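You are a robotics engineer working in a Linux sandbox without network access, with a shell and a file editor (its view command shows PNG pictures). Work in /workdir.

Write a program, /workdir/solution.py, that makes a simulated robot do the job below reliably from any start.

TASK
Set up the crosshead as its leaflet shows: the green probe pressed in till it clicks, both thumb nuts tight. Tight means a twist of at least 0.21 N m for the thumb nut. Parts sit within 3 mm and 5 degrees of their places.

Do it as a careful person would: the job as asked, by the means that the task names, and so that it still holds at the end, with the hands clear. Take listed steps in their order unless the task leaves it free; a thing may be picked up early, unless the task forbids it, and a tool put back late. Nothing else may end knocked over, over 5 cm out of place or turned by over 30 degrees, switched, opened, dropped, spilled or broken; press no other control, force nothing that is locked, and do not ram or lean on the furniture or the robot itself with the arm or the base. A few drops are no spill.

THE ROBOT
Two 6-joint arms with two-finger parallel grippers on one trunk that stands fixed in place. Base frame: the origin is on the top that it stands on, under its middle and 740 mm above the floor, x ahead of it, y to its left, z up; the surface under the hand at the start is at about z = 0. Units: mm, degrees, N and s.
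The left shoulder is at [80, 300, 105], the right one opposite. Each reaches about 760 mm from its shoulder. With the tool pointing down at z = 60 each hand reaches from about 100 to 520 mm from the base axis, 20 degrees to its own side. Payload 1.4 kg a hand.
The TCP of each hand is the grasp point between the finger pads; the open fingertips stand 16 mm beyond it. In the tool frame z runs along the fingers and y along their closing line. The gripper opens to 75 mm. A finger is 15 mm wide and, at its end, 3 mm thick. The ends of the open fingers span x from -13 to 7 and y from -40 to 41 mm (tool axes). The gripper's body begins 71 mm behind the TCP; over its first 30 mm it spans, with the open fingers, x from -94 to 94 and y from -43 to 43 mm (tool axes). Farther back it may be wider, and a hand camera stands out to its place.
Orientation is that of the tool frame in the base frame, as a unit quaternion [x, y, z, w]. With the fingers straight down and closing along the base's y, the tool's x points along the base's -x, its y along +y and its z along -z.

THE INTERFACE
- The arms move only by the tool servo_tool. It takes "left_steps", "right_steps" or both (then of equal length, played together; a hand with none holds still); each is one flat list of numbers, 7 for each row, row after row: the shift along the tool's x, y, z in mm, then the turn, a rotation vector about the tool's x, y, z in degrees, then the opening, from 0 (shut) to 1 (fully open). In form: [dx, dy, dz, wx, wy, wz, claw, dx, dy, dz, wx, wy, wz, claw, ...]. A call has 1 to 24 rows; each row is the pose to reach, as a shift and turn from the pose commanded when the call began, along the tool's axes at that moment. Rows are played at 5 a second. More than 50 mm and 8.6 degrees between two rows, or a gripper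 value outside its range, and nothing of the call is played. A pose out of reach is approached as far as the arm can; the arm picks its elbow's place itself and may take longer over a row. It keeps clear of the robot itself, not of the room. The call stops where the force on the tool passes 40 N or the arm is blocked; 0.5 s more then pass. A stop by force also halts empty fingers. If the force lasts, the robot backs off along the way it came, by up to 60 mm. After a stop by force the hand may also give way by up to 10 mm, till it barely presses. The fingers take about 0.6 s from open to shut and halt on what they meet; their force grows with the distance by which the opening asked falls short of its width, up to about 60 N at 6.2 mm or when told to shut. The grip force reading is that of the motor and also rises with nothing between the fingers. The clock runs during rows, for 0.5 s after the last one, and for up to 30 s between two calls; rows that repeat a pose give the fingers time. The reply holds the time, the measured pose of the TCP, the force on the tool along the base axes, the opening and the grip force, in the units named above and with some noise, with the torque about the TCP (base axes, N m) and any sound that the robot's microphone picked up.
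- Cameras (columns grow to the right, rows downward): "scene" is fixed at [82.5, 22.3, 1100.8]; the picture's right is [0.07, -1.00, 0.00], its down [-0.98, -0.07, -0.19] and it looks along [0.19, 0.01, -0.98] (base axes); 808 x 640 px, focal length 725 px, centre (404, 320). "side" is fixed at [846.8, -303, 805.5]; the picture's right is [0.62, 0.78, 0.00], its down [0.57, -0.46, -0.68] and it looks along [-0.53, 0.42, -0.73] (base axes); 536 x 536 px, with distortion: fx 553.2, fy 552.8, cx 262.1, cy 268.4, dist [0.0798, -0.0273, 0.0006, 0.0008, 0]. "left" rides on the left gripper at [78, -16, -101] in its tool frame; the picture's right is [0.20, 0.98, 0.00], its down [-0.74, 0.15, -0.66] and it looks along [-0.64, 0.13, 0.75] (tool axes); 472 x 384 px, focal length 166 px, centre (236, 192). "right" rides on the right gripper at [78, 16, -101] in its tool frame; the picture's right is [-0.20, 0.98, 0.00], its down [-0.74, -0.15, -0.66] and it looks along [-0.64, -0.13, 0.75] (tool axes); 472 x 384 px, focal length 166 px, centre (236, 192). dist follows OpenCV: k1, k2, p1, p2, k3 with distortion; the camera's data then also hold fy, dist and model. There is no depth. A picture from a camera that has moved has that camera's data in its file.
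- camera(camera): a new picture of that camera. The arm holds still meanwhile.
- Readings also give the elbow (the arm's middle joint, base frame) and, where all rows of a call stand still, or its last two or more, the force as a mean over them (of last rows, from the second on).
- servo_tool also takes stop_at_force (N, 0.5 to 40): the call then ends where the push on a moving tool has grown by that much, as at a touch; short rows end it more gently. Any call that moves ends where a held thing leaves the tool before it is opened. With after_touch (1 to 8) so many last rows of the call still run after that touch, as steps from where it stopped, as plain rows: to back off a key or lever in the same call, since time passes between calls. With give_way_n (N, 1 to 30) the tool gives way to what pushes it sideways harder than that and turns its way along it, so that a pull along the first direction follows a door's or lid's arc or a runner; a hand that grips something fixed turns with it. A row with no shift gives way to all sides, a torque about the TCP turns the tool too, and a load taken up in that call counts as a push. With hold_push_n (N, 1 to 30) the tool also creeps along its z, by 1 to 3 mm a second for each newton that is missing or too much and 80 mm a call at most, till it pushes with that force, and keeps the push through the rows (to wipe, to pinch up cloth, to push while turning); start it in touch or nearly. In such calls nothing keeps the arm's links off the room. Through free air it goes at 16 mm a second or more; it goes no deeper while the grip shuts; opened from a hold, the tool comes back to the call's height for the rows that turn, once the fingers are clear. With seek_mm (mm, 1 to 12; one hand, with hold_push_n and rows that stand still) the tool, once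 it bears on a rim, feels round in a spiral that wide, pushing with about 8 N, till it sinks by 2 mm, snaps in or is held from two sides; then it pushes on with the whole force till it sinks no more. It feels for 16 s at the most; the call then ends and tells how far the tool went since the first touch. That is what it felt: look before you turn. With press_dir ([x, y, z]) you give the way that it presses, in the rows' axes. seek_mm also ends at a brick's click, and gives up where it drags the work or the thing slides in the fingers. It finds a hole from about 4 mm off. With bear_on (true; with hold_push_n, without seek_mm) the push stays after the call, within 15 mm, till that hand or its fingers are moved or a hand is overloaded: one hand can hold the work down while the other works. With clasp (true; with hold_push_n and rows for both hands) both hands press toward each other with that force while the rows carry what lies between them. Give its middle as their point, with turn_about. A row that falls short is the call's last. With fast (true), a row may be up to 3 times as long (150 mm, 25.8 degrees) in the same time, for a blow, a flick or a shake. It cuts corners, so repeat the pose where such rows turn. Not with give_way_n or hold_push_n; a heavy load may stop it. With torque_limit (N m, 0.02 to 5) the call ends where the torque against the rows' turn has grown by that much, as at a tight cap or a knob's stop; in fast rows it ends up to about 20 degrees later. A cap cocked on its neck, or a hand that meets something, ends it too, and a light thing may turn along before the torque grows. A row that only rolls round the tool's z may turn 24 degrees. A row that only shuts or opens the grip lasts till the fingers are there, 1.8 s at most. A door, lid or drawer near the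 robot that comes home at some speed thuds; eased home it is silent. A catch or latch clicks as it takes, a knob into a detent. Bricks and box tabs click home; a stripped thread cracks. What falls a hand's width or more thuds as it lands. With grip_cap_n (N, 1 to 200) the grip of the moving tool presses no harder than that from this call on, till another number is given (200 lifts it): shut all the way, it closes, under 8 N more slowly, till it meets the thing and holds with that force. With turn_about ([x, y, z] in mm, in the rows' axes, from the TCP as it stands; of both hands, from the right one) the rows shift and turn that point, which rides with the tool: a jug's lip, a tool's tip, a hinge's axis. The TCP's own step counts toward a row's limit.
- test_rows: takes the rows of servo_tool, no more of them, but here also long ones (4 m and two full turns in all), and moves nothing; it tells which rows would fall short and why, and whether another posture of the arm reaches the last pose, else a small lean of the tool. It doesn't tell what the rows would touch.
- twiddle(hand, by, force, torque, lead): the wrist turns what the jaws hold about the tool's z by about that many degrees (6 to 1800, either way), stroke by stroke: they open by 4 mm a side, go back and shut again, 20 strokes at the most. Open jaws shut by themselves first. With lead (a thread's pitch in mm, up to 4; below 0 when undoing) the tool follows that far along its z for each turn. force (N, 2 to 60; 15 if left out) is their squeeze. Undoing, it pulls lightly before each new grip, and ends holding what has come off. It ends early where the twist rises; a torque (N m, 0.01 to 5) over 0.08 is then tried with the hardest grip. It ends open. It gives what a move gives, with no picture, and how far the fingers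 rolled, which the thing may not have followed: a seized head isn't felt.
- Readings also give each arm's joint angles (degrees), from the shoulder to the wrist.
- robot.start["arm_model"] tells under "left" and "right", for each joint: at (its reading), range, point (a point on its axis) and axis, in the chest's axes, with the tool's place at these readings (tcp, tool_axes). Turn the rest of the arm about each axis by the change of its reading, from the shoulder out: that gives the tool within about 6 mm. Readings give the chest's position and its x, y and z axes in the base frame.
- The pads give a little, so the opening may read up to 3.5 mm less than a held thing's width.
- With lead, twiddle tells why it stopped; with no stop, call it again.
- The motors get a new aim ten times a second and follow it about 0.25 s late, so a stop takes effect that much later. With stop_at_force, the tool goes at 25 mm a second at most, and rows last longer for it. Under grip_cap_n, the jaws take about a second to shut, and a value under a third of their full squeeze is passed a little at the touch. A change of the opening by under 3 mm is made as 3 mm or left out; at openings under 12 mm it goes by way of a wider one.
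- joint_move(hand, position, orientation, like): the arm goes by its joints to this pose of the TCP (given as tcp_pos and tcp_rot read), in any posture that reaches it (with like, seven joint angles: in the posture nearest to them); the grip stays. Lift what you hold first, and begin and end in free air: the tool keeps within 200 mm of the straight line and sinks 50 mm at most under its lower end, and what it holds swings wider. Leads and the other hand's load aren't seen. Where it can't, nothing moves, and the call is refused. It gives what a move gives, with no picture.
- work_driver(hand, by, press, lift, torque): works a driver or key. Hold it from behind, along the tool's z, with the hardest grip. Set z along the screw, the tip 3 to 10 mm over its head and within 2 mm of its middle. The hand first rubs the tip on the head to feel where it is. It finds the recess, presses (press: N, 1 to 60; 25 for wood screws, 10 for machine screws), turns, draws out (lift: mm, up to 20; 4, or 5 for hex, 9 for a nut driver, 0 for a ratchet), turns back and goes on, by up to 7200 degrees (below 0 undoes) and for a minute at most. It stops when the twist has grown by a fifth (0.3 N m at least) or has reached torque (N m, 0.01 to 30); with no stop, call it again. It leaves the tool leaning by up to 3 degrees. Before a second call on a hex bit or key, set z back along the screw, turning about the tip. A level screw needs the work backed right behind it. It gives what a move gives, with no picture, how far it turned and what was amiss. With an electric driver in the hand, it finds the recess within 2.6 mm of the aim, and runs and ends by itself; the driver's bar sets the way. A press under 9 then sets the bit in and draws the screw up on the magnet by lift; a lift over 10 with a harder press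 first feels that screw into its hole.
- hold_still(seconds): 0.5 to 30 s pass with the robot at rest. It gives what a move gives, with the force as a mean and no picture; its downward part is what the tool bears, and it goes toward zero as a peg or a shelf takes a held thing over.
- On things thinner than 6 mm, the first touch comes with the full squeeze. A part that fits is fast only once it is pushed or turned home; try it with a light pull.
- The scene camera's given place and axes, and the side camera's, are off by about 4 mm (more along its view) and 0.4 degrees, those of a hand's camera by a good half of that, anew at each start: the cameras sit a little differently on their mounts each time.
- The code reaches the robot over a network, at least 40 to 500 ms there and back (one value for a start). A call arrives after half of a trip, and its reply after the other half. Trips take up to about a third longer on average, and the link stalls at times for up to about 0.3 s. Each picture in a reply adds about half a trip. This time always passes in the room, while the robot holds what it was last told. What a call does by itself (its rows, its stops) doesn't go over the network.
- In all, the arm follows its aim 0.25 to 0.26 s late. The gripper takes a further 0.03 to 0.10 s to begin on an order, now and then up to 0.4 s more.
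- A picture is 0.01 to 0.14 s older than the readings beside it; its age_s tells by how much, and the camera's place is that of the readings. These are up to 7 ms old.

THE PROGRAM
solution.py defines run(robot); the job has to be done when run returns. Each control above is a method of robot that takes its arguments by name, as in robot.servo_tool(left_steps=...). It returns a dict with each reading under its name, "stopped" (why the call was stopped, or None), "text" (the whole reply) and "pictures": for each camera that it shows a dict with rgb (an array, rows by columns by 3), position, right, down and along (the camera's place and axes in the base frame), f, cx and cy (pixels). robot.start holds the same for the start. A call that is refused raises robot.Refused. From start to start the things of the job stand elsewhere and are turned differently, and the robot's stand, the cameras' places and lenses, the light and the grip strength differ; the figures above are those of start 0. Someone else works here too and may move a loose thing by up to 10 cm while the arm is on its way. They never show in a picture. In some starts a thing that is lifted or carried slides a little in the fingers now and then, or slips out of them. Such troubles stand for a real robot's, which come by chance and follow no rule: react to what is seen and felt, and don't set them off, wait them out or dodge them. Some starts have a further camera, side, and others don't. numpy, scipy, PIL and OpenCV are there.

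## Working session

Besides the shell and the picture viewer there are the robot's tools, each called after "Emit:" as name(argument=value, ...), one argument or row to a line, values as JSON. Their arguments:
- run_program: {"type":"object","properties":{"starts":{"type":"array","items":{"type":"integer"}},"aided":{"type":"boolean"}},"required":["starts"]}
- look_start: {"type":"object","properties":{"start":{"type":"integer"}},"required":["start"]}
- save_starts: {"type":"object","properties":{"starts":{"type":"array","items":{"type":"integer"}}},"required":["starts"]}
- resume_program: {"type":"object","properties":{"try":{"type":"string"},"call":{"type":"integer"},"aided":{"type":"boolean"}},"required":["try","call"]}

Start 0 reads:
clock: 0.0
left_tcp_pos: [398.3, 296.1, 113.0]
left_tcp_rot: [0.0, 1.0, -0.003, -0.008]
left_contact_force: [0.3, 0.5, -0.4]
left_wrist_torque: [-0.03, -0.02, 0.0]
left_width: 75.0
left_finger_force: 0.0
left_joint angles: [0.4, 25.6, 0.0, 76.0, 79.3, 89.6, 0.4]
left_elbow: [194.0, 299.1, 343.0]
right_tcp_pos: [397.8, -297.0, 120.2]
right_tcp_rot: [0.002, 1.0, 0.003, -0.017]
right_contact_force: [0.3, 0.3, 0.0]
right_wrist_torque: [0.01, -0.03, -0.02]
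right_width: 75.0
right_finger_force: 0.1
right_joint angles: [0.3, 26.6, 0.0, 73.2, 82.2, 89.7, 0.5]
right_elbow: [198.0, -299.1, 341.0]
chest position: [0.1, 0.1, 105.0]
chest axes: [[1.0, 0.0, 0.0], [0.0, 1.0, 0.0], [0.0, 0.0, 1.0]]
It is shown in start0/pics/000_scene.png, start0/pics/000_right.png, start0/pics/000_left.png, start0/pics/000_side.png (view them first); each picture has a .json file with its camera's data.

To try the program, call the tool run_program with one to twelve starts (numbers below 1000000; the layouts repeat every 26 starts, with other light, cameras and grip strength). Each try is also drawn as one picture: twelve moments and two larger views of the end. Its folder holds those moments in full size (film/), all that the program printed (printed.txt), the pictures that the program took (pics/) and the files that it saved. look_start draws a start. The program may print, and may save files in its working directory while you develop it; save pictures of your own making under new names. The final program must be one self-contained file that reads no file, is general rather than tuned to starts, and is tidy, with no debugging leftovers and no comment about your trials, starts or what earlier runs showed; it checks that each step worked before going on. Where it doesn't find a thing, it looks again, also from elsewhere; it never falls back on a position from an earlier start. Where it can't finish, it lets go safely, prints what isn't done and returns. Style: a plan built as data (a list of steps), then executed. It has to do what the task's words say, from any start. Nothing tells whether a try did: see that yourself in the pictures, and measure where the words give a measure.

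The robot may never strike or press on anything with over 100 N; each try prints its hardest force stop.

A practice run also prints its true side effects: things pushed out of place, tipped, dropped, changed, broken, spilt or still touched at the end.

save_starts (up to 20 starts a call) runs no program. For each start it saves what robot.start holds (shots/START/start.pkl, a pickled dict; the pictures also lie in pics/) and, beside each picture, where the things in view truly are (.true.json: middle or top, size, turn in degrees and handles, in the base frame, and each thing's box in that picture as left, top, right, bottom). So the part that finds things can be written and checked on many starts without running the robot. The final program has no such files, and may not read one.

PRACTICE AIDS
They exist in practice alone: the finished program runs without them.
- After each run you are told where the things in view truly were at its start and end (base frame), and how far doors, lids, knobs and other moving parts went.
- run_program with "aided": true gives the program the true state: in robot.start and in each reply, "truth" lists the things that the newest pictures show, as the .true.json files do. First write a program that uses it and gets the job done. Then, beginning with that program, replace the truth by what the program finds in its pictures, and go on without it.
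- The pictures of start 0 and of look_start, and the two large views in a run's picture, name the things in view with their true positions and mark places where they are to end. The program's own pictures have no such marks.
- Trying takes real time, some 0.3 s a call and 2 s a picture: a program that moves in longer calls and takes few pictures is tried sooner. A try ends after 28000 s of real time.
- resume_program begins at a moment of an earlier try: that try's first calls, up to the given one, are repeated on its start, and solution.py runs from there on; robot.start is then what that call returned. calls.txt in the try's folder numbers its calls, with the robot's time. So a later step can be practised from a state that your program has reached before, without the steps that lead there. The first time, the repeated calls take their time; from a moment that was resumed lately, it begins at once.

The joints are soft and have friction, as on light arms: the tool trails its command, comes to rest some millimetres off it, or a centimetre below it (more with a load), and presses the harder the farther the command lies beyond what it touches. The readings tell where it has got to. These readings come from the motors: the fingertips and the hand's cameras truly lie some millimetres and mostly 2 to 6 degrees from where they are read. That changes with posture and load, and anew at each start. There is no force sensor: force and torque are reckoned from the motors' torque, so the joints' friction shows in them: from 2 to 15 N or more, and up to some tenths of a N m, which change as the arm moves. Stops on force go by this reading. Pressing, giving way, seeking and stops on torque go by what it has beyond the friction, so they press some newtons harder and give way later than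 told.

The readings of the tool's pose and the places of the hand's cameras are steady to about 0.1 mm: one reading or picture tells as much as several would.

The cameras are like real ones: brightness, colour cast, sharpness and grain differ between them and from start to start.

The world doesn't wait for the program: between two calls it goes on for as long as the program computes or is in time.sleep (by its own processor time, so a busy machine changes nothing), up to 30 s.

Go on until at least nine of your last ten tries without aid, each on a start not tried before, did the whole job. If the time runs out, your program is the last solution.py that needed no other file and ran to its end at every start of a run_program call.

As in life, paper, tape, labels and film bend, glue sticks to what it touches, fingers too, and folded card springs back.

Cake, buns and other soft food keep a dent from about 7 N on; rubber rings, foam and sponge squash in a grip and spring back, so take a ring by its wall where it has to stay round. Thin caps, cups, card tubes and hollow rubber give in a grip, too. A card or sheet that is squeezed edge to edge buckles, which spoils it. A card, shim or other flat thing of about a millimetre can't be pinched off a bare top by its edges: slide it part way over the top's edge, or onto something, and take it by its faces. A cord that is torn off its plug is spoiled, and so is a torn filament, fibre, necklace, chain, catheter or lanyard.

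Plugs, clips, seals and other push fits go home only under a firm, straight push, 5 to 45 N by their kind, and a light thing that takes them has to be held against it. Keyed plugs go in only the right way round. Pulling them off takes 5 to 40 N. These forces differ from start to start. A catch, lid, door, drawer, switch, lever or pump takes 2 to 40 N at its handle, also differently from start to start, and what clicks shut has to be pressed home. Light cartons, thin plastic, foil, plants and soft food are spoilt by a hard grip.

```bash
cd /workdir; ls -laR . | head -50; for f in start0/pics/*.json; do echo $f; cat $f; echo; done; nproc; free -g; python3 -c "import cv2, scipy, numpy; print(cv2.__version__, scipy.__version__, numpy.__version__)"; pip list 2>/dev/null
```

```text
.:
total 16
drwxr-xr-x  4 agent agent 4096 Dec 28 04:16 .
drwxr-xr-x 22 root  root  4096 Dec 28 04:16 ..
drwxr-xr-x  2 agent agent 4096 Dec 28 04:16 pics
drwxr-xr-x  3 agent agent 4096 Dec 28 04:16 start0

./pics:
total 8
drwxr-xr-x 2 agent agent 4096 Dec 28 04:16 .
drwxr-xr-x 4 agent agent 4096 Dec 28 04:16 ..

./start0:
total 12
drwxr-xr-x 3 agent agent 4096 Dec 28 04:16 .
drwxr-xr-x 4 agent agent 4096 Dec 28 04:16 ..
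drwxr-xr-x 2 agent agent 4096 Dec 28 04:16 pics

./start0/pics:
total 1656
drwxr-xr-x 2 agent agent   4096 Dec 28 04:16 .
drwxr-xr-x 3 agent agent   4096 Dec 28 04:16 ..
-rw-r--r-- 1 agent agent    195 Jan  1  1970 000_left.json
-rw-r--r-- 1 agent agent 293505 Jan  1  1970 000_left.png
-rw-r--r-- 1 agent agent    197 Jan  1  1970 000_right.json
-rw-r--r-- 1 agent agent 204552 Jan  1  1970 000_right.png
-rw-r--r-- 1 agent agent    193 Jan  1  1970 000_scene.json
-rw-r--r-- 1 agent agent 735709 Jan  1  1970 000_scene.png
-rw-r--r-- 1 agent agent    271 Jan  1  1970 000_side.json
-rw-r--r-- 1 agent agent 432094 Jan  1  1970 000_side.png
start0/pics/000_left.json
{"position": [322.0, 280.3, 215.1], "right": [-0.2026, 0.9793, -0.0032], "down": [0.7489, 0.157, 0.6438], "along": [0.6309, 0.1281, -0.7653], "f": 165.6, "cx": 236.0, "cy": 192.0, "age_s": 0.091}
start0/pics/000_right.json
{"position": [322.0, -281.9, 222.9], "right": [0.2061, 0.9786, -0.0023], "down": [0.7594, -0.1585, 0.631], "along": [0.6171, -0.1318, -0.7757], "f": 165.6, "cx": 236.0, "cy": 192.0, "age_s": 0.098}
start0/pics/000_scene.json
{"position": [82.5, 22.3, 1100.8], "right": [0.0749, -0.9972, 0.0], "down": [-0.979, -0.0735, -0.1902], "along": [0.1897, 0.0143, -0.9817], "f": 725.3, "cx": 404.0, "cy": 320.0, "age_s": 0.101}
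start0/pics/000_side.json
{"position": [846.8, -303.0, 805.5], "right": [0.6243, 0.7812, 0.0], "down": [0.5728, -0.4578, -0.68], "along": [-0.5312, 0.4245, -0.7332], "f": 553.2, "cx": 262.1, "cy": 268.4, "fy": 552.8, "dist": [0.0798, -0.0273, 0.0006, 0.0008, 0], "model": "radial", "age_s": 0.105}
2
               total        used        free      shared  buff/cache   available
Mem:               3           0           3           0           0           3
Swap:              0           0           0
4.12.0 1.16.1 2.3.5
```

View /workdir/start0/pics/000_scene.png

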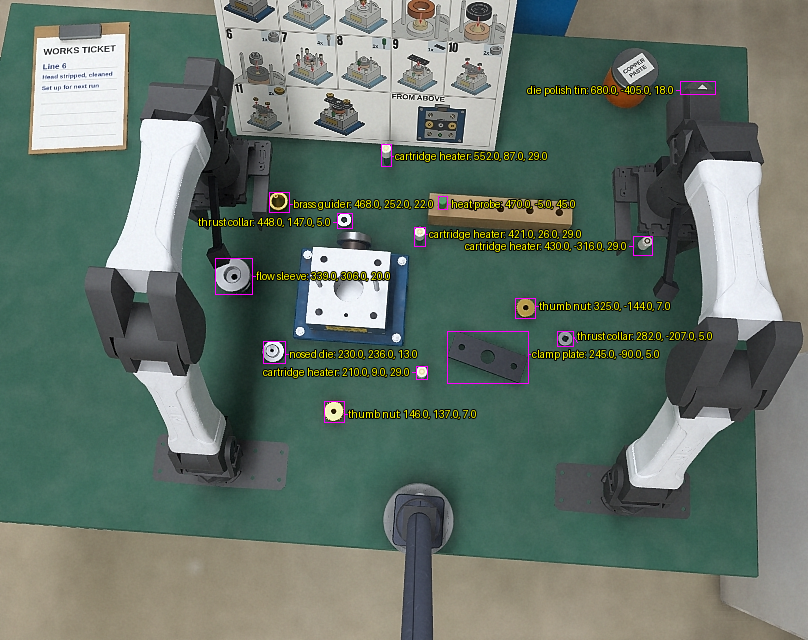

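View /workdir/start0/pics/000_right.png

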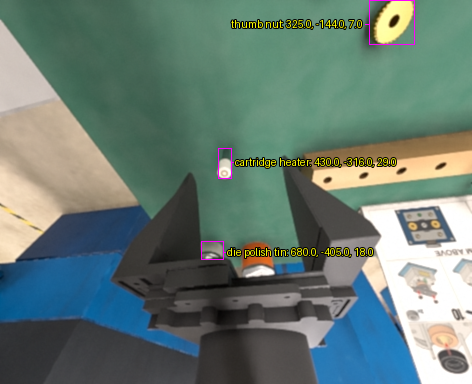

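View /workdir/start0/pics/000_left.png

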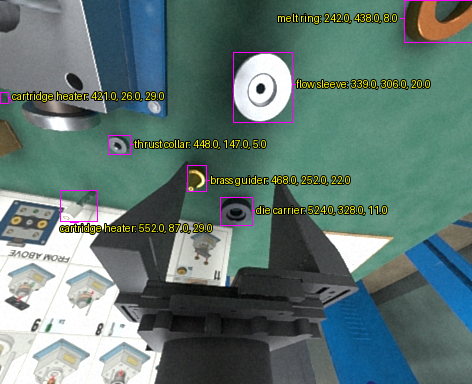

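View /workdir/start0/pics/000_side.png

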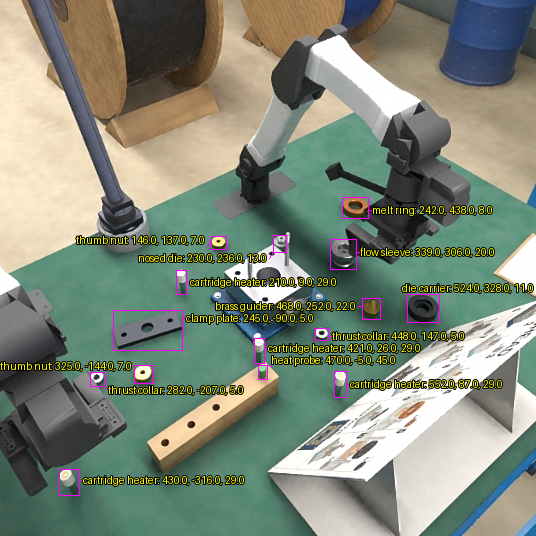

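Emit:
save_starts(
  starts=[0,1,2,3,4,5,6,7,8,9,10,11,12],
)

```text
shots/0: start.pkl, pics/000_scene.true.json, pics/000_right.true.json, pics/000_left.true.json, pics/000_side.true.json
shots/1: start.pkl, pics/000_scene.true.json, pics/000_right.true.json, pics/000_left.true.json, pics/000_side.true.json
shots/2: start.pkl, pics/000_scene.true.json, pics/000_right.true.json, pics/000_left.true.json, pics/000_side.true.json
shots/3: start.pkl, pics/000_scene.true.json, pics/000_right.true.json, pics/000_left.true.json, pics/000_side.true.json
shots/4: start.pkl, pics/000_scene.true.json, pics/000_right.true.json, pics/000_left.true.json, pics/000_side.true.json
shots/5: start.pkl, pics/000_scene.true.json, pics/000_right.true.json, pics/000_left.true.json, pics/000_side.true.json
shots/6: start.pkl, pics/000_scene.true.json, pics/000_right.true.json, pics/000_left.true.json, pics/000_side.true.json
shots/7: start.pkl, pics/000_scene.true.json, pics/000_right.true.json, pics/000_left.true.json, pics/000_side.true.json
shots/8: start.pkl, pics/000_scene.true.json, pics/000_right.true.json, pics/000_left.true.json, pics/000_side.true.json
shots/9: start.pkl, pics/000_scene.true.json, pics/000_right.true.json, pics/000_left.true.json, pics/000_side.true.json
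shots/10: start.pkl, pics/000_scene.true.json, pics/000_right.true.json, pics/000_left.true.json, pics/000_side.true.json
shots/11: start.pkl, pics/000_scene.true.json, pics/000_right.true.json, pics/000_left.true.json, pics/000_side.true.json
shots/12: start.pkl, pics/000_scene.true.json, pics/000_right.true.json, pics/000_left.true.json, pics/000_side.true.json
```

Emit:
look_start(
  start=1,
)

```text
clock: 0.0
left_tcp_pos: [397.6, 296.5, 114.5]
left_tcp_rot: [0.0, 1.0, -0.004, -0.01]
left_contact_force: [-0.1, 0.6, 0.1]
left_wrist_torque: [0.01, 0.02, -0.02]
left_width: 74.9
left_finger_force: 0.1
left_joint angles: [0.4, 25.6, 0.0, 75.8, 79.7, 89.6, 0.4]
left_elbow: [194.0, 299.1, 343.0]
right_tcp_pos: [396.3, -297.0, 121.2]
right_tcp_rot: [-0.002, 1.0, 0.003, -0.019]
right_contact_force: [-0.1, -0.1, -0.1]
right_wrist_torque: [0.03, 0.04, 0.0]
right_width: 74.9
right_finger_force: 0.0
right_joint angles: [0.3, 26.5, 0.0, 73.2, 82.5, 89.7, 0.1]
right_elbow: [197.8, -299.1, 340.9]
chest position: [0.1, -0.0, 105.1]
chest axes: [[1.0, 0.0, 0.0], [0.0, 1.0, 0.0], [0.0, 0.0, 1.0]]
pictures: runs/002_start1/pics/000_scene.png, runs/002_start1/pics/000_right.png, runs/002_start1/pics/000_left.png, runs/002_start1/pics/000_side.png
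```

```bash
cd /workdir; ls shots/0 shots/0/pics; cat shots/0/pics/000_scene.true.json; echo; cat shots/0/pics/000_side.true.json; echo; python3 -c "
import pickle
d=pickle.load(open('shots/0/start.pkl','rb'))
for k,v in d.items():
    if k=='pictures':
        for c,p in v.items(): print(c,{a:(b.shape if hasattr(b,'shape') and a=='rgb' else b) for a,b in p.items()})
    else: print(k,repr(v))
"
```

```text
shots/0:
pics
start.pkl

shots/0/pics:
000_left.json
000_left.png
000_left.true.json
000_right.json
000_right.png
000_right.true.json
000_scene.json
000_scene.png
000_scene.true.json
000_side.json
000_side.png
000_side.true.json
{"time_s": 0.0, "things": [{"name": "flow sleeve", "centre": [339.0, 306.0, 20.0], "size": [54.0, 54.0, 40.0], "yaw": -126.0, "tilt": 0, "foot_top_z": [0.0, 40.0], "box": [215, 258, 252, 294]}, {"name": "brass guider", "centre": [468.0, 252.0, 22.0], "size": [30.0, 30.0, 43.0], "yaw": -176.0, "tilt": 0, "foot_top_z": [0.0, 43.0], "box": [269, 192, 289, 212]}, {"name": "melt ring", "centre": [242.0, 438.0, 8.0], "size": [54.0, 54.0, 16.0], "yaw": 2.0, "tilt": 0, "foot_top_z": [0.0, 16.0]}, {"name": "die carrier", "centre": [524.0, 328.0, 11.0], "size": [54.0, 54.0, 22.0], "yaw": 9.0, "tilt": 0, "foot_top_z": [0.0, 22.0]}, {"name": "nosed die", "centre": [230.0, 236.0, 13.0], "size": [32.0, 32.0, 26.0], "yaw": -85.0, "tilt": 0, "foot_top_z": [0.0, 26.0], "box": [263, 341, 285, 363]}, {"name": "clamp plate", "centre": [245.0, -90.0, 5.0], "size": [116.0, 42.0, 10.0], "yaw": -106.0, "tilt": 0, "foot_top_z": [0.0, 10.0], "box": [447, 331, 528, 383]}, {"name": "thrust collar", "centre": [448.0, 147.0, 5.0], "size": [22.0, 22.0, 9.0], "yaw": 154.0, "tilt": 0, "foot_top_z": [0.0, 9.0], "box": [337, 213, 352, 228]}, {"name": "thrust collar", "centre":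 [282.0, -207.0, 5.0], "size": [22.0, 22.0, 9.0], "yaw": 37.0, "tilt": 0, "foot_top_z": [0.0, 9.0], "box": [557, 331, 573, 346]}, {"name": "cartridge heater", "centre": [552.0, 87.0, 29.0], "size": [16.0, 16.0, 58.0], "yaw": -161.0, "tilt": 0, "foot_top_z": [0.0, 58.0], "box": [381, 144, 391, 166]}, {"name": "cartridge heater", "centre": [210.0, 9.0, 29.0], "size": [16.0, 16.0, 58.0], "yaw": -168.0, "tilt": 0, "foot_top_z": [0.0, 58.0], "box": [416, 366, 427, 379]}, {"name": "cartridge heater", "centre": [421.0, 26.0, 29.0], "size": [16.0, 16.0, 58.0], "yaw": 98.0, "tilt": 0, "foot_top_z": [0.0, 58.0], "box": [414, 227, 425, 246]}, {"name": "cartridge heater", "centre": [430.0, -316.0, 29.0], "size": [16.0, 16.0, 58.0], "yaw": 170.0, "tilt": 0, "foot_top_z": [0.0, 58.0], "box": [633, 236, 652, 255]}, {"name": "thumb nut", "centre": [325.0, -144.0, 7.0], "size": [30.0, 30.0, 14.0], "yaw": 171.0, "tilt": 0, "foot_top_z": [0.0, 14.0], "box": [515, 298, 535, 318]}, {"name": "thumb nut", "centre": [146.0, 137.0, 7.0], "size": [30.0, 30.0, 14.0], "yaw": -137.0, "tilt": 0, "foot_top_z": [0.0, 14.0], "box": [324, 401, 344, 422]}, {"name": "heat probe", "centre": [470.0, -5.0, 45.0], "size": [14.0, 14.0, 46.0], "yaw": -90.0, "tilt": 0, "foot_top_z": [22.0, 68.0], "box": [438, 196, 447, 209]}, {"name": "die polish tin", "centre": [680.0, -405.0, 18.0], "size": [59.0, 59.0, 35.0], "yaw": -42.0, "tilt": 0, "foot_top_z": [0.0, 35.0], "box": [680, 81, 715, 94]}]}
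{"time_s": 0.0, "things": [{"name": "flow sleeve", "centre": [339.0, 306.0, 20.0], "size": [54.0, 54.0, 40.0], "yaw": -126.0, "tilt": 0, "foot_top_z": [0.0, 40.0], "box": [330, 239, 356, 269]}, {"name": "brass guider", "centre": [468.0, 252.0, 22.0], "size": [30.0, 30.0, 43.0], "yaw": -176.0, "tilt": 0, "foot_top_z": [0.0, 43.0], "box": [362, 298, 380, 319]}, {"name": "melt ring", "centre": [242.0, 438.0, 8.0], "size": [54.0, 54.0, 16.0], "yaw": 2.0, "tilt": 0, "foot_top_z": [0.0, 16.0], "box": [342, 197, 368, 218]}, {"name": "die carrier", "centre": [524.0, 328.0, 11.0], "size": [54.0, 54.0, 22.0], "yaw": 9.0, "tilt": 0, "foot_top_z": [0.0, 22.0], "box": [407, 294, 439, 322]}, {"name": "nosed die", "centre": [230.0, 236.0, 13.0], "size": [32.0, 32.0, 26.0], "yaw": -85.0, "tilt": 0, "foot_top_z": [0.0, 26.0], "box": [273, 235, 286, 252]}, {"name": "clamp plate", "centre": [245.0, -90.0, 5.0], "size": [116.0, 42.0, 10.0], "yaw": -106.0, "tilt": 0, "foot_top_z": [0.0, 10.0], "box": [113, 310, 182, 350]}, {"name": "thrust collar", "centre": [448.0, 147.0, 5.0], "size": [22.0, 22.0, 9.0], "yaw": 154.0, "tilt": 0, "foot_top_z": [0.0, 9.0], "box": [315, 328, 328, 340]}, {"name": "thrust collar", "centre": [282.0, -207.0, 5.0], "size": [22.0, 22.0, 9.0], "yaw": 37.0, "tilt": 0, "foot_top_z": [0.0, 9.0], "box": [90, 372, 104, 386]}, {"name": "cartridge heater", "centre": [552.0, 87.0, 29.0], "size": [16.0, 16.0, 58.0], "yaw": -161.0, "tilt": 0, "foot_top_z": [0.0, 58.0], "box": [334, 371, 346, 397]}, {"name": "cartridge heater", "centre": [210.0, 9.0, 29.0], "size": [16.0, 16.0, 58.0], "yaw": -168.0, "tilt": 0, "foot_top_z": [0.0, 58.0], "box": [176, 270, 186, 294]}, {"name": "cartridge heater", "centre": [421.0, 26.0, 29.0], "size": [16.0, 16.0, 58.0], "yaw": 98.0, "tilt": 0, "foot_top_z":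 [0.0, 58.0], "box": [254, 338, 264, 363]}, {"name": "cartridge heater", "centre": [430.0, -316.0, 29.0], "size": [16.0, 16.0, 58.0], "yaw": 170.0, "tilt": 0, "foot_top_z": [0.0, 58.0], "box": [59, 469, 79, 495]}, {"name": "thumb nut", "centre": [325.0, -144.0, 7.0], "size": [30.0, 30.0, 14.0], "yaw": 171.0, "tilt": 0, "foot_top_z": [0.0, 14.0], "box": [134, 365, 153, 383]}, {"name": "thumb nut", "centre": [146.0, 137.0, 7.0], "size": [30.0, 30.0, 14.0], "yaw": -137.0, "tilt": 0, "foot_top_z": [0.0, 14.0], "box": [211, 236, 226, 249]}, {"name": "heat probe", "centre": [470.0, -5.0, 45.0], "size": [14.0, 14.0, 46.0], "yaw": -90.0, "tilt": 0, "foot_top_z": [22.0, 68.0], "box": [258, 365, 267, 379]}, {"name": "die polish tin", "centre": [680.0, -405.0, 18.0], "size": [59.0, 59.0, 35.0], "yaw": -42.0, "tilt": 0, "foot_top_z": [0.0, 35.0]}]}
stopped None
text 'clock: 0.0\nleft_tcp_pos: [398.3, 296.1, 113.0]\nleft_tcp_rot: [0.0, 1.0, -0.003, -0.008]\nleft_contact_force: [0.3, 0.5, -0.4]\nleft_wrist_torque: [-0.03, -0.02, 0.0]\nleft_width: 75.0\nleft_finger_force: 0.0\nleft_joint angles: [0.4, 25.6, 0.0, 76.0, 79.3, 89.6, 0.4]\nleft_elbow: [194.0, 299.1, 343.0]\nright_tcp_pos: [397.8, -297.0, 120.2]\nright_tcp_rot: [0.002, 1.0, 0.003, -0.017]\nright_contact_force: [0.3, 0.3, 0.0]\nright_wrist_torque: [0.01, -0.03, -0.02]\nright_width: 75.0\nright_finger_force: 0.1\nright_joint angles: [0.3, 26.6, 0.0, 73.2, 82.2, 89.7, 0.5]\nright_elbow: [198.0, -299.1, 341.0]\nchest position: [0.1, 0.1, 105.0]\nchest axes: [[1.0, 0.0, 0.0], [0.0, 1.0, 0.0], [0.0, 0.0, 1.0]]'
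clock 0.0
left_tcp_pos [398.3, 296.1, 113.0]
left_tcp_rot [0.0, 1.0, -0.003, -0.008]
left_contact_force [0.3, 0.5, -0.4]
left_wrist_torque [-0.03, -0.02, 0.0]
left_width 75.0
left_finger_force 0.0
left_joint angles [0.4, 25.6, 0.0, 76.0, 79.3, 89.6, 0.4]
left_elbow [194.0, 299.1, 343.0]
right_tcp_pos [397.8, -297.0, 120.2]
right_tcp_rot [0.002, 1.0, 0.003, -0.017]
right_contact_force [0.3, 0.3, 0.0]
right_wrist_torque [0.01, -0.03, -0.02]
right_width 75.0
right_finger_force 0.1
right_joint angles [0.3, 26.6, 0.0, 73.2, 82.2, 89.7, 0.5]
right_elbow [198.0, -299.1, 341.0]
chest position [0.1, 0.1, 105.0]
chest axes [[1.0, 0.0, 0.0], [0.0, 1.0, 0.0], [0.0, 0.0, 1.0]]
scene {'position': array([  82.5,   22.3, 1100.8]), 'right': array([ 0.0749, -0.9972,  0.    ]), 'down': array([-0.979 , -0.0735, -0.1902]), 'along': array([ 0.1897,  0.0143, -0.9817]), 'f': 725.3, 'cx': 404.0, 'cy': 320.0, 'age_s': 0.101, 'rgb': (640, 808, 3)}
right {'position': array([ 322. , -281.9,  222.9]), 'right': array([ 0.2061,  0.9786, -0.0023]), 'down': array([ 0.7594, -0.1585,  0.631 ]), 'along': array([ 0.6171, -0.1318, -0.7757]), 'f': 165.6, 'cx': 236.0, 'cy': 192.0, 'age_s': 0.098, 'rgb': (384, 472, 3)}
left {'position': array([322. , 280.3, 215.1]), 'right': array([-0.2026,  0.9793, -0.0032]), 'down': array([0.7489, 0.157 , 0.6438]), 'along': array([ 0.6309,  0.1281, -0.7653]), 'f': 165.6, 'cx': 236.0, 'cy': 192.0, 'age_s': 0.091, 'rgb': (384, 472, 3)}
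side {'position': array([ 846.8, -303. ,  805.5]), 'right': array([0.6243, 0.7812, 0.    ]), 'down': array([ 0.5728, -0.4578, -0.68  ]), 'along': array([-0.5312,  0.4245, -0.7332]), 'f': 553.2, 'cx': 262.1, 'cy': 268.4, 'fy': 552.8, 'dist': array([ 0.0798, -0.0273,  0.0006,  0.0008,  0.    ]), 'model': 'radial', 'age_s': 0.105, 'rgb': (536, 536, 3)}
arm_model {'left': {'at': [0.42, 25.61, 0.0, 75.99, 79.32, 89.62, 0.42], 'range': [[-148.0, 173.0], [-88.0, 118.0], [0.0, 0.0], [2.0, 175.0], [-88.0, 88.0], [2.0, 178.0], [-118.0, 118.0]], 'point': [[60.0, 300.0, -40.9], [80.0, 299.8, 0.0], [80.0, 299.8, 0.0], [194.1, 299.0, 238.1], [446.2, 297.2, 247.6], [484.5, 296.9, 173.0], [444.4, 297.0, 138.3]], 'axis': [[0.0, 0.0, -1.0], [0.0073, 1.0, 0.0], [0.0, 0.0, 0.0], [0.0073, 1.0, 0.0], [0.0073, 1.0, 0.0], [0.9998, -0.0073, -0.0161], [0.0161, 0.0065, 0.9998]], 'slides': [False, False, False, False, False, False, False], 'tcp': [398.3, 296.1, 8.0], 'tool_axes': [[-0.9999, -0.0001, 0.0161], [-0.0002, 1.0, -0.0065], [-0.0161, -0.0065, -0.9998]]}, 'right': {'at': [0.33, 26.58, 0.0, 73.16, 82.17, 89.73, 0.51], 'range': [[-148.0, 173.0], [-88.0, 118.0], [0.0, 0.0], [2.0, 175.0], [-88.0, 88.0], [2.0, 178.0], [-118.0, 118.0]], 'point': [[60.0, -300.0, -40.9], [80.0, -299.9, 0.0], [80.0, -299.9, 0.0], [198.1, -299.2, 236.1], [449.8, -297.7, 253.8], [486.8, -297.5, 178.5], [446.1, -297.6, 144.5]], 'axis': [[0.0, 0.0, 1.0], [-0.0058, 1.0, 0.0], [0.0, 0.0, 0.0], [-0.0058, 1.0, 0.0], [-0.0058, 1.0, 0.0], [-0.9994, -0.0058, 0.0335], [-0.0335, 0.0045, -0.9994]], 'slides': [False, False, False, False, False, False, False], 'tcp': [397.7, -296.9, 15.1], 'tool_axes': [[-0.9994, 0.0031, 0.0335], [0.0032, 1.0, 0.0044], [-0.0335, 0.0045, -0.9994]]}}
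```

Emit:
save_starts(
  starts=[13,14,15,16,17,18,19,20,21,22,23,24,25],
)

```text
shots/13: start.pkl, pics/000_scene.true.json, pics/000_right.true.json, pics/000_left.true.json, pics/000_side.true.json
shots/14: start.pkl, pics/000_scene.true.json, pics/000_right.true.json, pics/000_left.true.json, pics/000_side.true.json
shots/15: start.pkl, pics/000_scene.true.json, pics/000_right.true.json, pics/000_left.true.json, pics/000_side.true.json
shots/16: start.pkl, pics/000_scene.true.json, pics/000_right.true.json, pics/000_left.true.json, pics/000_side.true.json
shots/17: start.pkl, pics/000_scene.true.json, pics/000_right.true.json, pics/000_left.true.json, pics/000_side.true.json
shots/18: start.pkl, pics/000_scene.true.json, pics/000_right.true.json, pics/000_left.true.json, pics/000_side.true.json
shots/19: start.pkl, pics/000_scene.true.json, pics/000_right.true.json, pics/000_left.true.json, pics/000_side.true.json
shots/20: start.pkl, pics/000_scene.true.json, pics/000_right.true.json, pics/000_left.true.json, pics/000_side.true.json
shots/21: start.pkl, pics/000_scene.true.json, pics/000_right.true.json, pics/000_left.true.json, pics/000_side.true.json
shots/22: start.pkl, pics/000_scene.true.json, pics/000_right.true.json, pics/000_left.true.json, pics/000_side.true.json
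shots/23: start.pkl, pics/000_scene.true.json, pics/000_right.true.json, pics/000_left.true.json, pics/000_side.true.json
shots/24: start.pkl, pics/000_scene.true.json, pics/000_right.true.json, pics/000_left.true.json, pics/000_side.true.json
shots/25: start.pkl, pics/000_scene.true.json, pics/000_right.true.json, pics/000_left.true.json, pics/000_side.true.json
```

View /workdir/runs/002_start1/pics/000_scene.png

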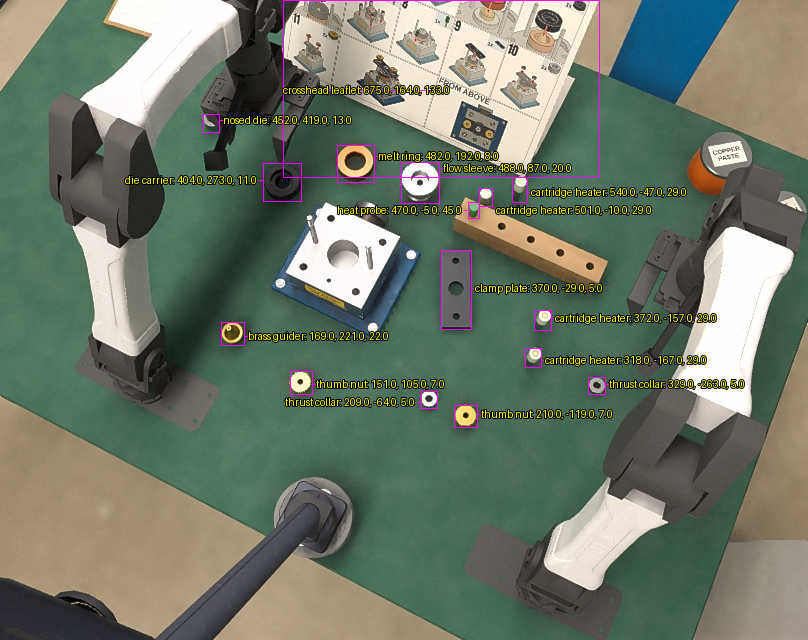

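```bash
cd /workdir; mkdir -p tmp; cat > tmp/ov.py <<'E'
import pickle, json, numpy as np, cv2, glob
ims=[]
for s in range(26):
    d=pickle.load(open(f'shots/{s}/start.pkl','rb'))
    P=d['pictures']
    print(s, list(P), 'scene',P['scene']['position'],P['scene']['f'],P['scene'].get('dist'),P['scene']['rgb'].shape,'hand f',P['left']['f'],P['left']['rgb'].shape,P['left'].get('dist'), 'side',P['side']['position'] if 'side' in P else None)
    ims.append(cv2.resize(P['scene']['rgb'][:,:,::-1],(606,480),interpolation=cv2.INTER_AREA))
ims.append(ims[0]*0)
for k in range(3):
    g=np.vstack([np.hstack(ims[k*9+r*3:k*9+r*3+3]) for r in range(3)])
    cv2.imwrite(f'tmp/ov{k}.png',g)
for s in range(26):
    T={}
    for f in glob.glob(f'shots/{s}/pics/*.true.json'):
        for t in json.load(open(f))['things']:
            T[(t['name'],tuple(t['centre']))]=t
    print(s,'; '.join(f"{k[0].split()[-1]} {int(k[1][0])},{int(k[1][1])}"+(f" yaw{T[k]['yaw']}" if k[0].split()[-1] in('plate','leaflet','probe') else '') for k in sorted(T)))
E
python3 tmp/ov.py
```

```text
0 ['scene', 'right', 'left', 'side'] scene [  82.5   22.3 1100.8] 725.3 None (640, 808, 3) hand f 165.6 (384, 472, 3) None side [ 846.8 -303.   805.5]
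1 ['scene', 'right', 'left', 'side'] scene [  18.7 -113.5 1052.5] 770.6 None (640, 808, 3) hand f 165.6 (384, 472, 3) None side [861.7 318.7 833.2]
2 ['scene', 'right', 'left', 'side'] scene [  57.   -77.1 1166.8] 662.0 None (640, 808, 3) hand f 165.6 (384, 472, 3) None side [-552.7 -703.1  958.6]
3 ['scene', 'right', 'left', 'side'] scene [  44.   -17.2 1106.4] 714.2 None (640, 808, 3) hand f 165.6 (384, 472, 3) None side [994.1 244.8 725.9]
4 ['scene', 'right', 'left', 'side'] scene [ 480.2 -359.2 1559.3] 780.1 None (640, 808, 3) hand f 165.6 (384, 472, 3) None side [ -45.5  417.4 1016.2]
5 ['scene', 'right', 'left', 'side'] scene [ 155.5  288.9 1512.4] 879.2 None (640, 808, 3) hand f 165.6 (384, 472, 3) None side [ 445.5 1290.   915.8]
6 ['scene', 'right', 'left', 'side'] scene [ 231.9 -357.  1161.6] 697.9 None (640, 808, 3) hand f 165.6 (384, 472, 3) None side [1145.3 -406.4  828.7]
7 ['scene', 'right', 'left', 'side'] scene [ 143.3  499.5 1427. ] 879.2 None (640, 808, 3) hand f 165.6 (384, 472, 3) None side [1070.6 -128.   712.3]
8 ['scene', 'right', 'left', 'side'] scene [ -43.1  385.6 1444.5] 879.2 None (640, 808, 3) hand f 165.6 (384, 472, 3) None side [-117.9 -439.9  837.9]
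9 ['scene', 'right', 'left', 'side'] scene [  87.9 -204.  1054. ] 650.0 None (640, 808, 3) hand f 165.6 (384, 472, 3) None side [1050.6  824.2 1479. ]
10 ['scene', 'right', 'left', 'side'] scene [  95.8 -366.8 1093.8] 859.9 None (640, 808, 3) hand f 165.6 (384, 472, 3) None side [1061.  -413.1  804.9]
11 ['scene', 'right', 'left', 'side'] scene [ 781.2 -122.8 1443. ] 879.2 None (640, 808, 3) hand f 165.6 (384, 472, 3) None side [-225.7  466.9  868.8]
12 ['scene', 'right', 'left', 'side'] scene [  84.4    0.  1127. ] 686.9 None (640, 808, 3) hand f 165.6 (384, 472, 3) None side [ 742.2 -485.8  748.8]
13 ['scene', 'right', 'left', 'side'] scene [ 499.3 -175.8 1140.1] 757.5 None (640, 808, 3) hand f 165.6 (384, 472, 3) None side [-278.  -352.8  719.6]
14 ['scene', 'right', 'left', 'side'] scene [  92.8 -202.8 1127. ] 696.9 None (640, 808, 3) hand f 165.6 (384, 472, 3) None side [ 641.5  615.6 1190.2]
15 ['scene', 'right', 'left', 'side'] scene [  -4.6 -171.  1105.6] 744.9 None (640, 808, 3) hand f 165.6 (384, 472, 3) None side [948.8  63.2 846.8]
16 ['scene', 'right', 'left', 'side'] scene [ 103.8 -103.  1080.4] 675.3 None (640, 808, 3) hand f 165.6 (384, 472, 3) None side [ 867.7 -442.8  654.7]
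17 ['scene', 'right', 'left', 'side'] scene [ -74.9   96.4 1444.3] 879.2 None (640, 808, 3) hand f 165.6 (384, 472, 3) None side [1069.6  100.8  816.7]
18 ['scene', 'right', 'left', 'side'] scene [ -10.3  179.1 1125.1] 852.2 None (640, 808, 3) hand f 165.6 (384, 472, 3) None side [-300.9  543.2  712.6]
19 ['scene', 'right', 'left', 'side'] scene [  86.4  189.1 1174.3] 671.3 None (640, 808, 3) hand f 165.6 (384, 472, 3) None side [1309.2  602.  1002.2]
20 ['scene', 'right', 'left', 'side'] scene [ 501.9  291.6 1417.7] 879.2 None (640, 808, 3) hand f 165.6 (384, 472, 3) None side [-611.4 -176.  1053.3]
21 ['scene', 'right', 'left', 'side'] scene [  17.9 -291.9 1121.7] 766.4 None (640, 808, 3) hand f 165.6 (384, 472, 3) None side [-167.3  257.1  942.6]
22 ['scene', 'right', 'left', 'side'] scene [ 104.6   85.  1092.8] 736.0 None (640, 808, 3) hand f 165.6 (384, 472, 3) None side [-378.  -615.7  976.4]
23 ['scene', 'right', 'left', 'side'] scene [  72.4  344.7 1035.4] 705.7 None (640, 808, 3) hand f 165.6 (384, 472, 3) None side [1073.2  219.1  703.8]
24 ['scene', 'right', 'left', 'side'] scene [-223.4  145.  1436.7] 879.2 None (640, 808, 3) hand f 165.6 (384, 472, 3) None side [1063.   258.2  729.7]
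25 ['scene', 'right', 'left', 'side'] scene [ -10.3  360.6 1449. ] 879.2 None (640, 808, 3) hand f 165.6 (384, 472, 3) None side [ -69.6 -421.8  903.4]
0 guider 468,252; heater 210,9; heater 421,26; heater 430,-316; heater 552,87; plate 245,-90 yaw-106.0; carrier 524,328; tin 680,-405; sleeve 339,306; probe 470,-5 yaw-90.0; ring 242,438; die 230,236; collar 282,-207; collar 448,147; nut 146,137; nut 325,-144
1 guider 169,221; heater 318,-167; heater 372,-157; heater 501,-10; heater 540,-47; plate 370,-29 yaw26.0; leaflet 675,164 yaw-91.0; carrier 404,273; sleeve 488,87; probe 470,-5 yaw-90.0; ring 482,192; die 452,419; collar 209,-64; collar 329,-263; nut 151,105; nut 210,-119
2 guider 363,286; heater 88,-59; heater 478,157; heater 509,102; heater 521,52; plate 289,-123 yaw-60.0; carrier 205,326; tin 680,-405; sleeve 362,373; probe 470,-5 yaw-90.0; ring 194,58; die 535,462; collar 184,239; collar 354,-240; nut 387,-94; nut 400,14
3 guider 125,124; heater 257,-307; heater 284,-131; heater 352,-139; heater 466,17; plate 219,-38 yaw-60.0; tin 710,-345; carrier 264,191; sleeve 476,120; probe 470,-55 yaw-90.0; ring 389,280; die 506,236; collar 170,194; collar 368,-284; nut 372,-61; nut 602,-228
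4 guider 466,116; heater 170,-255; heater 261,-372; heater 353,-353; heater 542,-228; plate 488,-562 yaw-147.0; carrier 248,129; sleeve 173,-169; probe 470,-305 yaw-90.0; ring 464,-92; die 139,-50; collar 313,-321; collar 361,-53; nut 480,-208; nut 524,-364; clipboard 650,305
5 guider 398,458; heater 173,161; heater 250,91; heater 267,-211; heater 283,-120; plate 211,345 yaw138.0; tin 293,-357; carrier 399,358; sleeve 579,511; probe 329,18 yaw-135.0; ring 483,266; die 511,378; collar 159,74; collar 464,182; nut 149,-225; nut 184,225
6 guider 164,-105; heater 386,-406; heater 462,-250; heater 487,-122; heater 660,-359; plate 259,-361 yaw22.0; carrier 379,172; sleeve 278,-59; probe 548,-166 yaw-45.0; ring 413,-1; die 346,58; collar 386,-341; collar 497,-43; nut 719,-416; nut 759,-179; clipboard 244,392
7 guider 431,316; heater 142,23; heater 304,-196; heater 319,-97; heater 469,111; plate 81,128 yaw-119.0; tin 293,-357; carrier 519,297; sleeve 627,348; probe 329,18 yaw-135.0; ring 197,339; die 340,417; collar 251,89; collar 264,-136; nut 128,-81; nut 419,95
8 guider 210,346; heater 248,60; heater 291,100; heater 400,105; heater 535,190; plate 298,-120 yaw-110.0; leaflet 664,197 yaw-89.0; carrier 429,377; sleeve 248,555; probe 470,95 yaw-90.0; ring 292,425; die 511,430; collar 166,280; collar 357,89; nut 310,352; nut 448,156
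9 guider 165,278; heater 443,98; heater 528,51; heater 571,-160; heater 575,-112; plate 293,-29 yaw166.0; leaflet 664,184 yaw-93.0; carrier 187,367; sleeve 300,284; probe 470,-5 yaw-90.0; ring 487,237; die 332,460; collar 414,-272; collar 580,-61; nut 135,-41; nut 468,142
10 guider 178,-151; heater 322,-76; heater 366,-9; heater 578,-463; heater 666,-409; plate 258,-359 yaw162.0; carrier 285,33; sleeve 211,-85; probe 548,-166 yaw-45.0; ring 480,-138; die 397,39; collar 471,-25; collar 495,-261; nut 453,-451; nut 556,-86; clipboard 244,392
11 guider 474,91; heater 196,-165; heater 314,-441; heater 408,-400; heater 542,-325; plate 307,-335 yaw-29.0; carrier 320,53; sleeve 391,186; probe 470,-305 yaw-90.0; ring 419,15; die 161,125; collar 144,-106; collar 619,-392; nut 259,-442; nut 509,-254; clipboard 650,305
12 guider 154,217; heater 222,129; heater 359,13; heater 395,52; heater 454,-137; plate 451,214 yaw-90.0; leaflet 679,225 yaw-90.0; carrier 462,522; sleeve 473,325; probe 470,95 yaw-90.0; ring 199,312; die 258,406; collar 219,33; collar 289,-110; nut 534,243; nut 547,115
13 guider 132,81; heater 288,247; heater 491,-47; heater 661,284; heater 784,238; plate 667,35 yaw-7.0; leaflet 409,381 yaw1.0; carrier 213,194; sleeve 233,-155; probe 505,170 yaw0.0; ring 140,-20; die 205,120; collar 359,-112; collar 376,148; nut 463,-155; nut 466,-93
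14 guider 432,-279; heater 350,-311; heater 482,-263; heater 567,-364; heater 765,-161; plate 188,-228 yaw-141.0; carrier 175,-89; sleeve 295,-17; probe 548,-166 yaw-45.0; ring 415,-56; die 275,85; collar 462,-423; collar 559,-103; nut 463,-107; nut 616,-143; clipboard 244,392
15 guider 179,184; heater 99,79; heater 439,48; heater 540,-18; heater 605,-245; plate 287,-193 yaw2.0; leaflet 685,141 yaw-91.0; carrier 476,315; sleeve 485,170; probe 470,-5 yaw-90.0; ring 397,-15; die 370,282; collar 257,-133; collar 304,-43; nut 239,6; nut 624,-177
16 guider 347,344; heater 196,22; heater 301,32; heater 474,32; heater 531,-179; plate 100,3 yaw-107.0; leaflet 678,203 yaw-89.0; carrier 213,389; sleeve 273,301; probe 470,-5 yaw-90.0; ring 456,112; die 492,238; collar 385,-94; collar 430,253; nut 276,-103; nut 288,-23
17 guider 511,337; heater 305,-170; heater 357,16; heater 361,75; heater 519,122; plate 492,233 yaw-168.0; leaflet 665,263 yaw-90.0; carrier 294,537; sleeve 562,528; probe 470,95 yaw-90.0; ring 340,371; die 173,260; collar 418,99; collar 619,-38; nut 204,53; nut 304,66
18 guider 482,-45; heater 114,-136; heater 290,-495; heater 392,-338; heater 611,-468; plate 160,-194 yaw68.0; carrier 431,38; sleeve 152,72; probe 470,-305 yaw-90.0; ring 176,-43; die 583,110; collar 243,-340; collar 529,-199; nut 437,-200; nut 519,-296; clipboard 650,305
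19 guider 441,282; heater 226,19; heater 408,67; heater 439,194; heater 499,-130; plate 318,23 yaw21.0; leaflet 653,283 yaw-93.0; carrier 184,351; sleeve 277,608; probe 470,95 yaw-90.0; ring 414,410; die 431,495; collar 327,-120; collar 480,209; nut 565,-14; nut 682,22
20 guider 171,46; heater 411,-40; heater 440,-223; heater 482,-373; heater 585,-477; plate 577,-333 yaw138.0; carrier 268,1; sleeve 202,-166; probe 548,-166 yaw-45.0; ring 278,-287; die 84,-122; collar 266,-378; collar 474,-116; nut 476,-268; nut 501,-463; clipboard 244,392
21 guider 439,-9; heater 368,-298; heater 375,-583; heater 519,-414; heater 528,-270; plate 471,-169 yaw-53.0; carrier 324,197; sleeve 283,-317; probe 470,-305 yaw-90.0; ring 532,-332; die 145,21; collar 181,-191; collar 258,-55; nut 319,-388; nut 320,-481; clipboard 650,305
22 guider 377,232; heater 424,35; heater 445,221; heater 524,130; heater 546,38; plate 300,-104 yaw-96.0; carrier 431,335; tin 680,-405; sleeve 400,460; probe 470,-5 yaw-90.0; ring 506,251; die 475,136; collar 184,188; collar 400,-249; nut 261,-300; nut 369,-58
23 guider 229,472; heater 303,9; heater 342,-123; heater 407,63; heater 511,-160; plate 196,99 yaw74.0; leaflet 651,275 yaw-82.0; carrier 401,394; sleeve 425,484; probe 470,95 yaw-90.0; ring 300,386; die 288,452; collar 442,233; collar 444,168; nut 348,-57; nut 562,-29
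24 guider 367,379; heater 204,105; heater 376,-143; heater 470,240; heater 511,-53; plate 334,-38 yaw-163.0; leaflet 657,338 yaw-95.0; carrier 186,390; sleeve 361,624; probe 470,95 yaw-90.0; ring 165,200; die 314,445; collar 251,74; collar 405,78; nut 156,56; nut 547,56
25 guider 333,512; heater 212,-138; heater 274,65; heater 333,10; heater 549,128; plate 268,-41 yaw152.0; leaflet 687,302 yaw-90.0; carrier 204,359; sleeve 306,429; probe 470,95 yaw-90.0; ring 502,347; die 481,209; collar 230,93; collar 532,208; nut 323,65; nut 505,144
```

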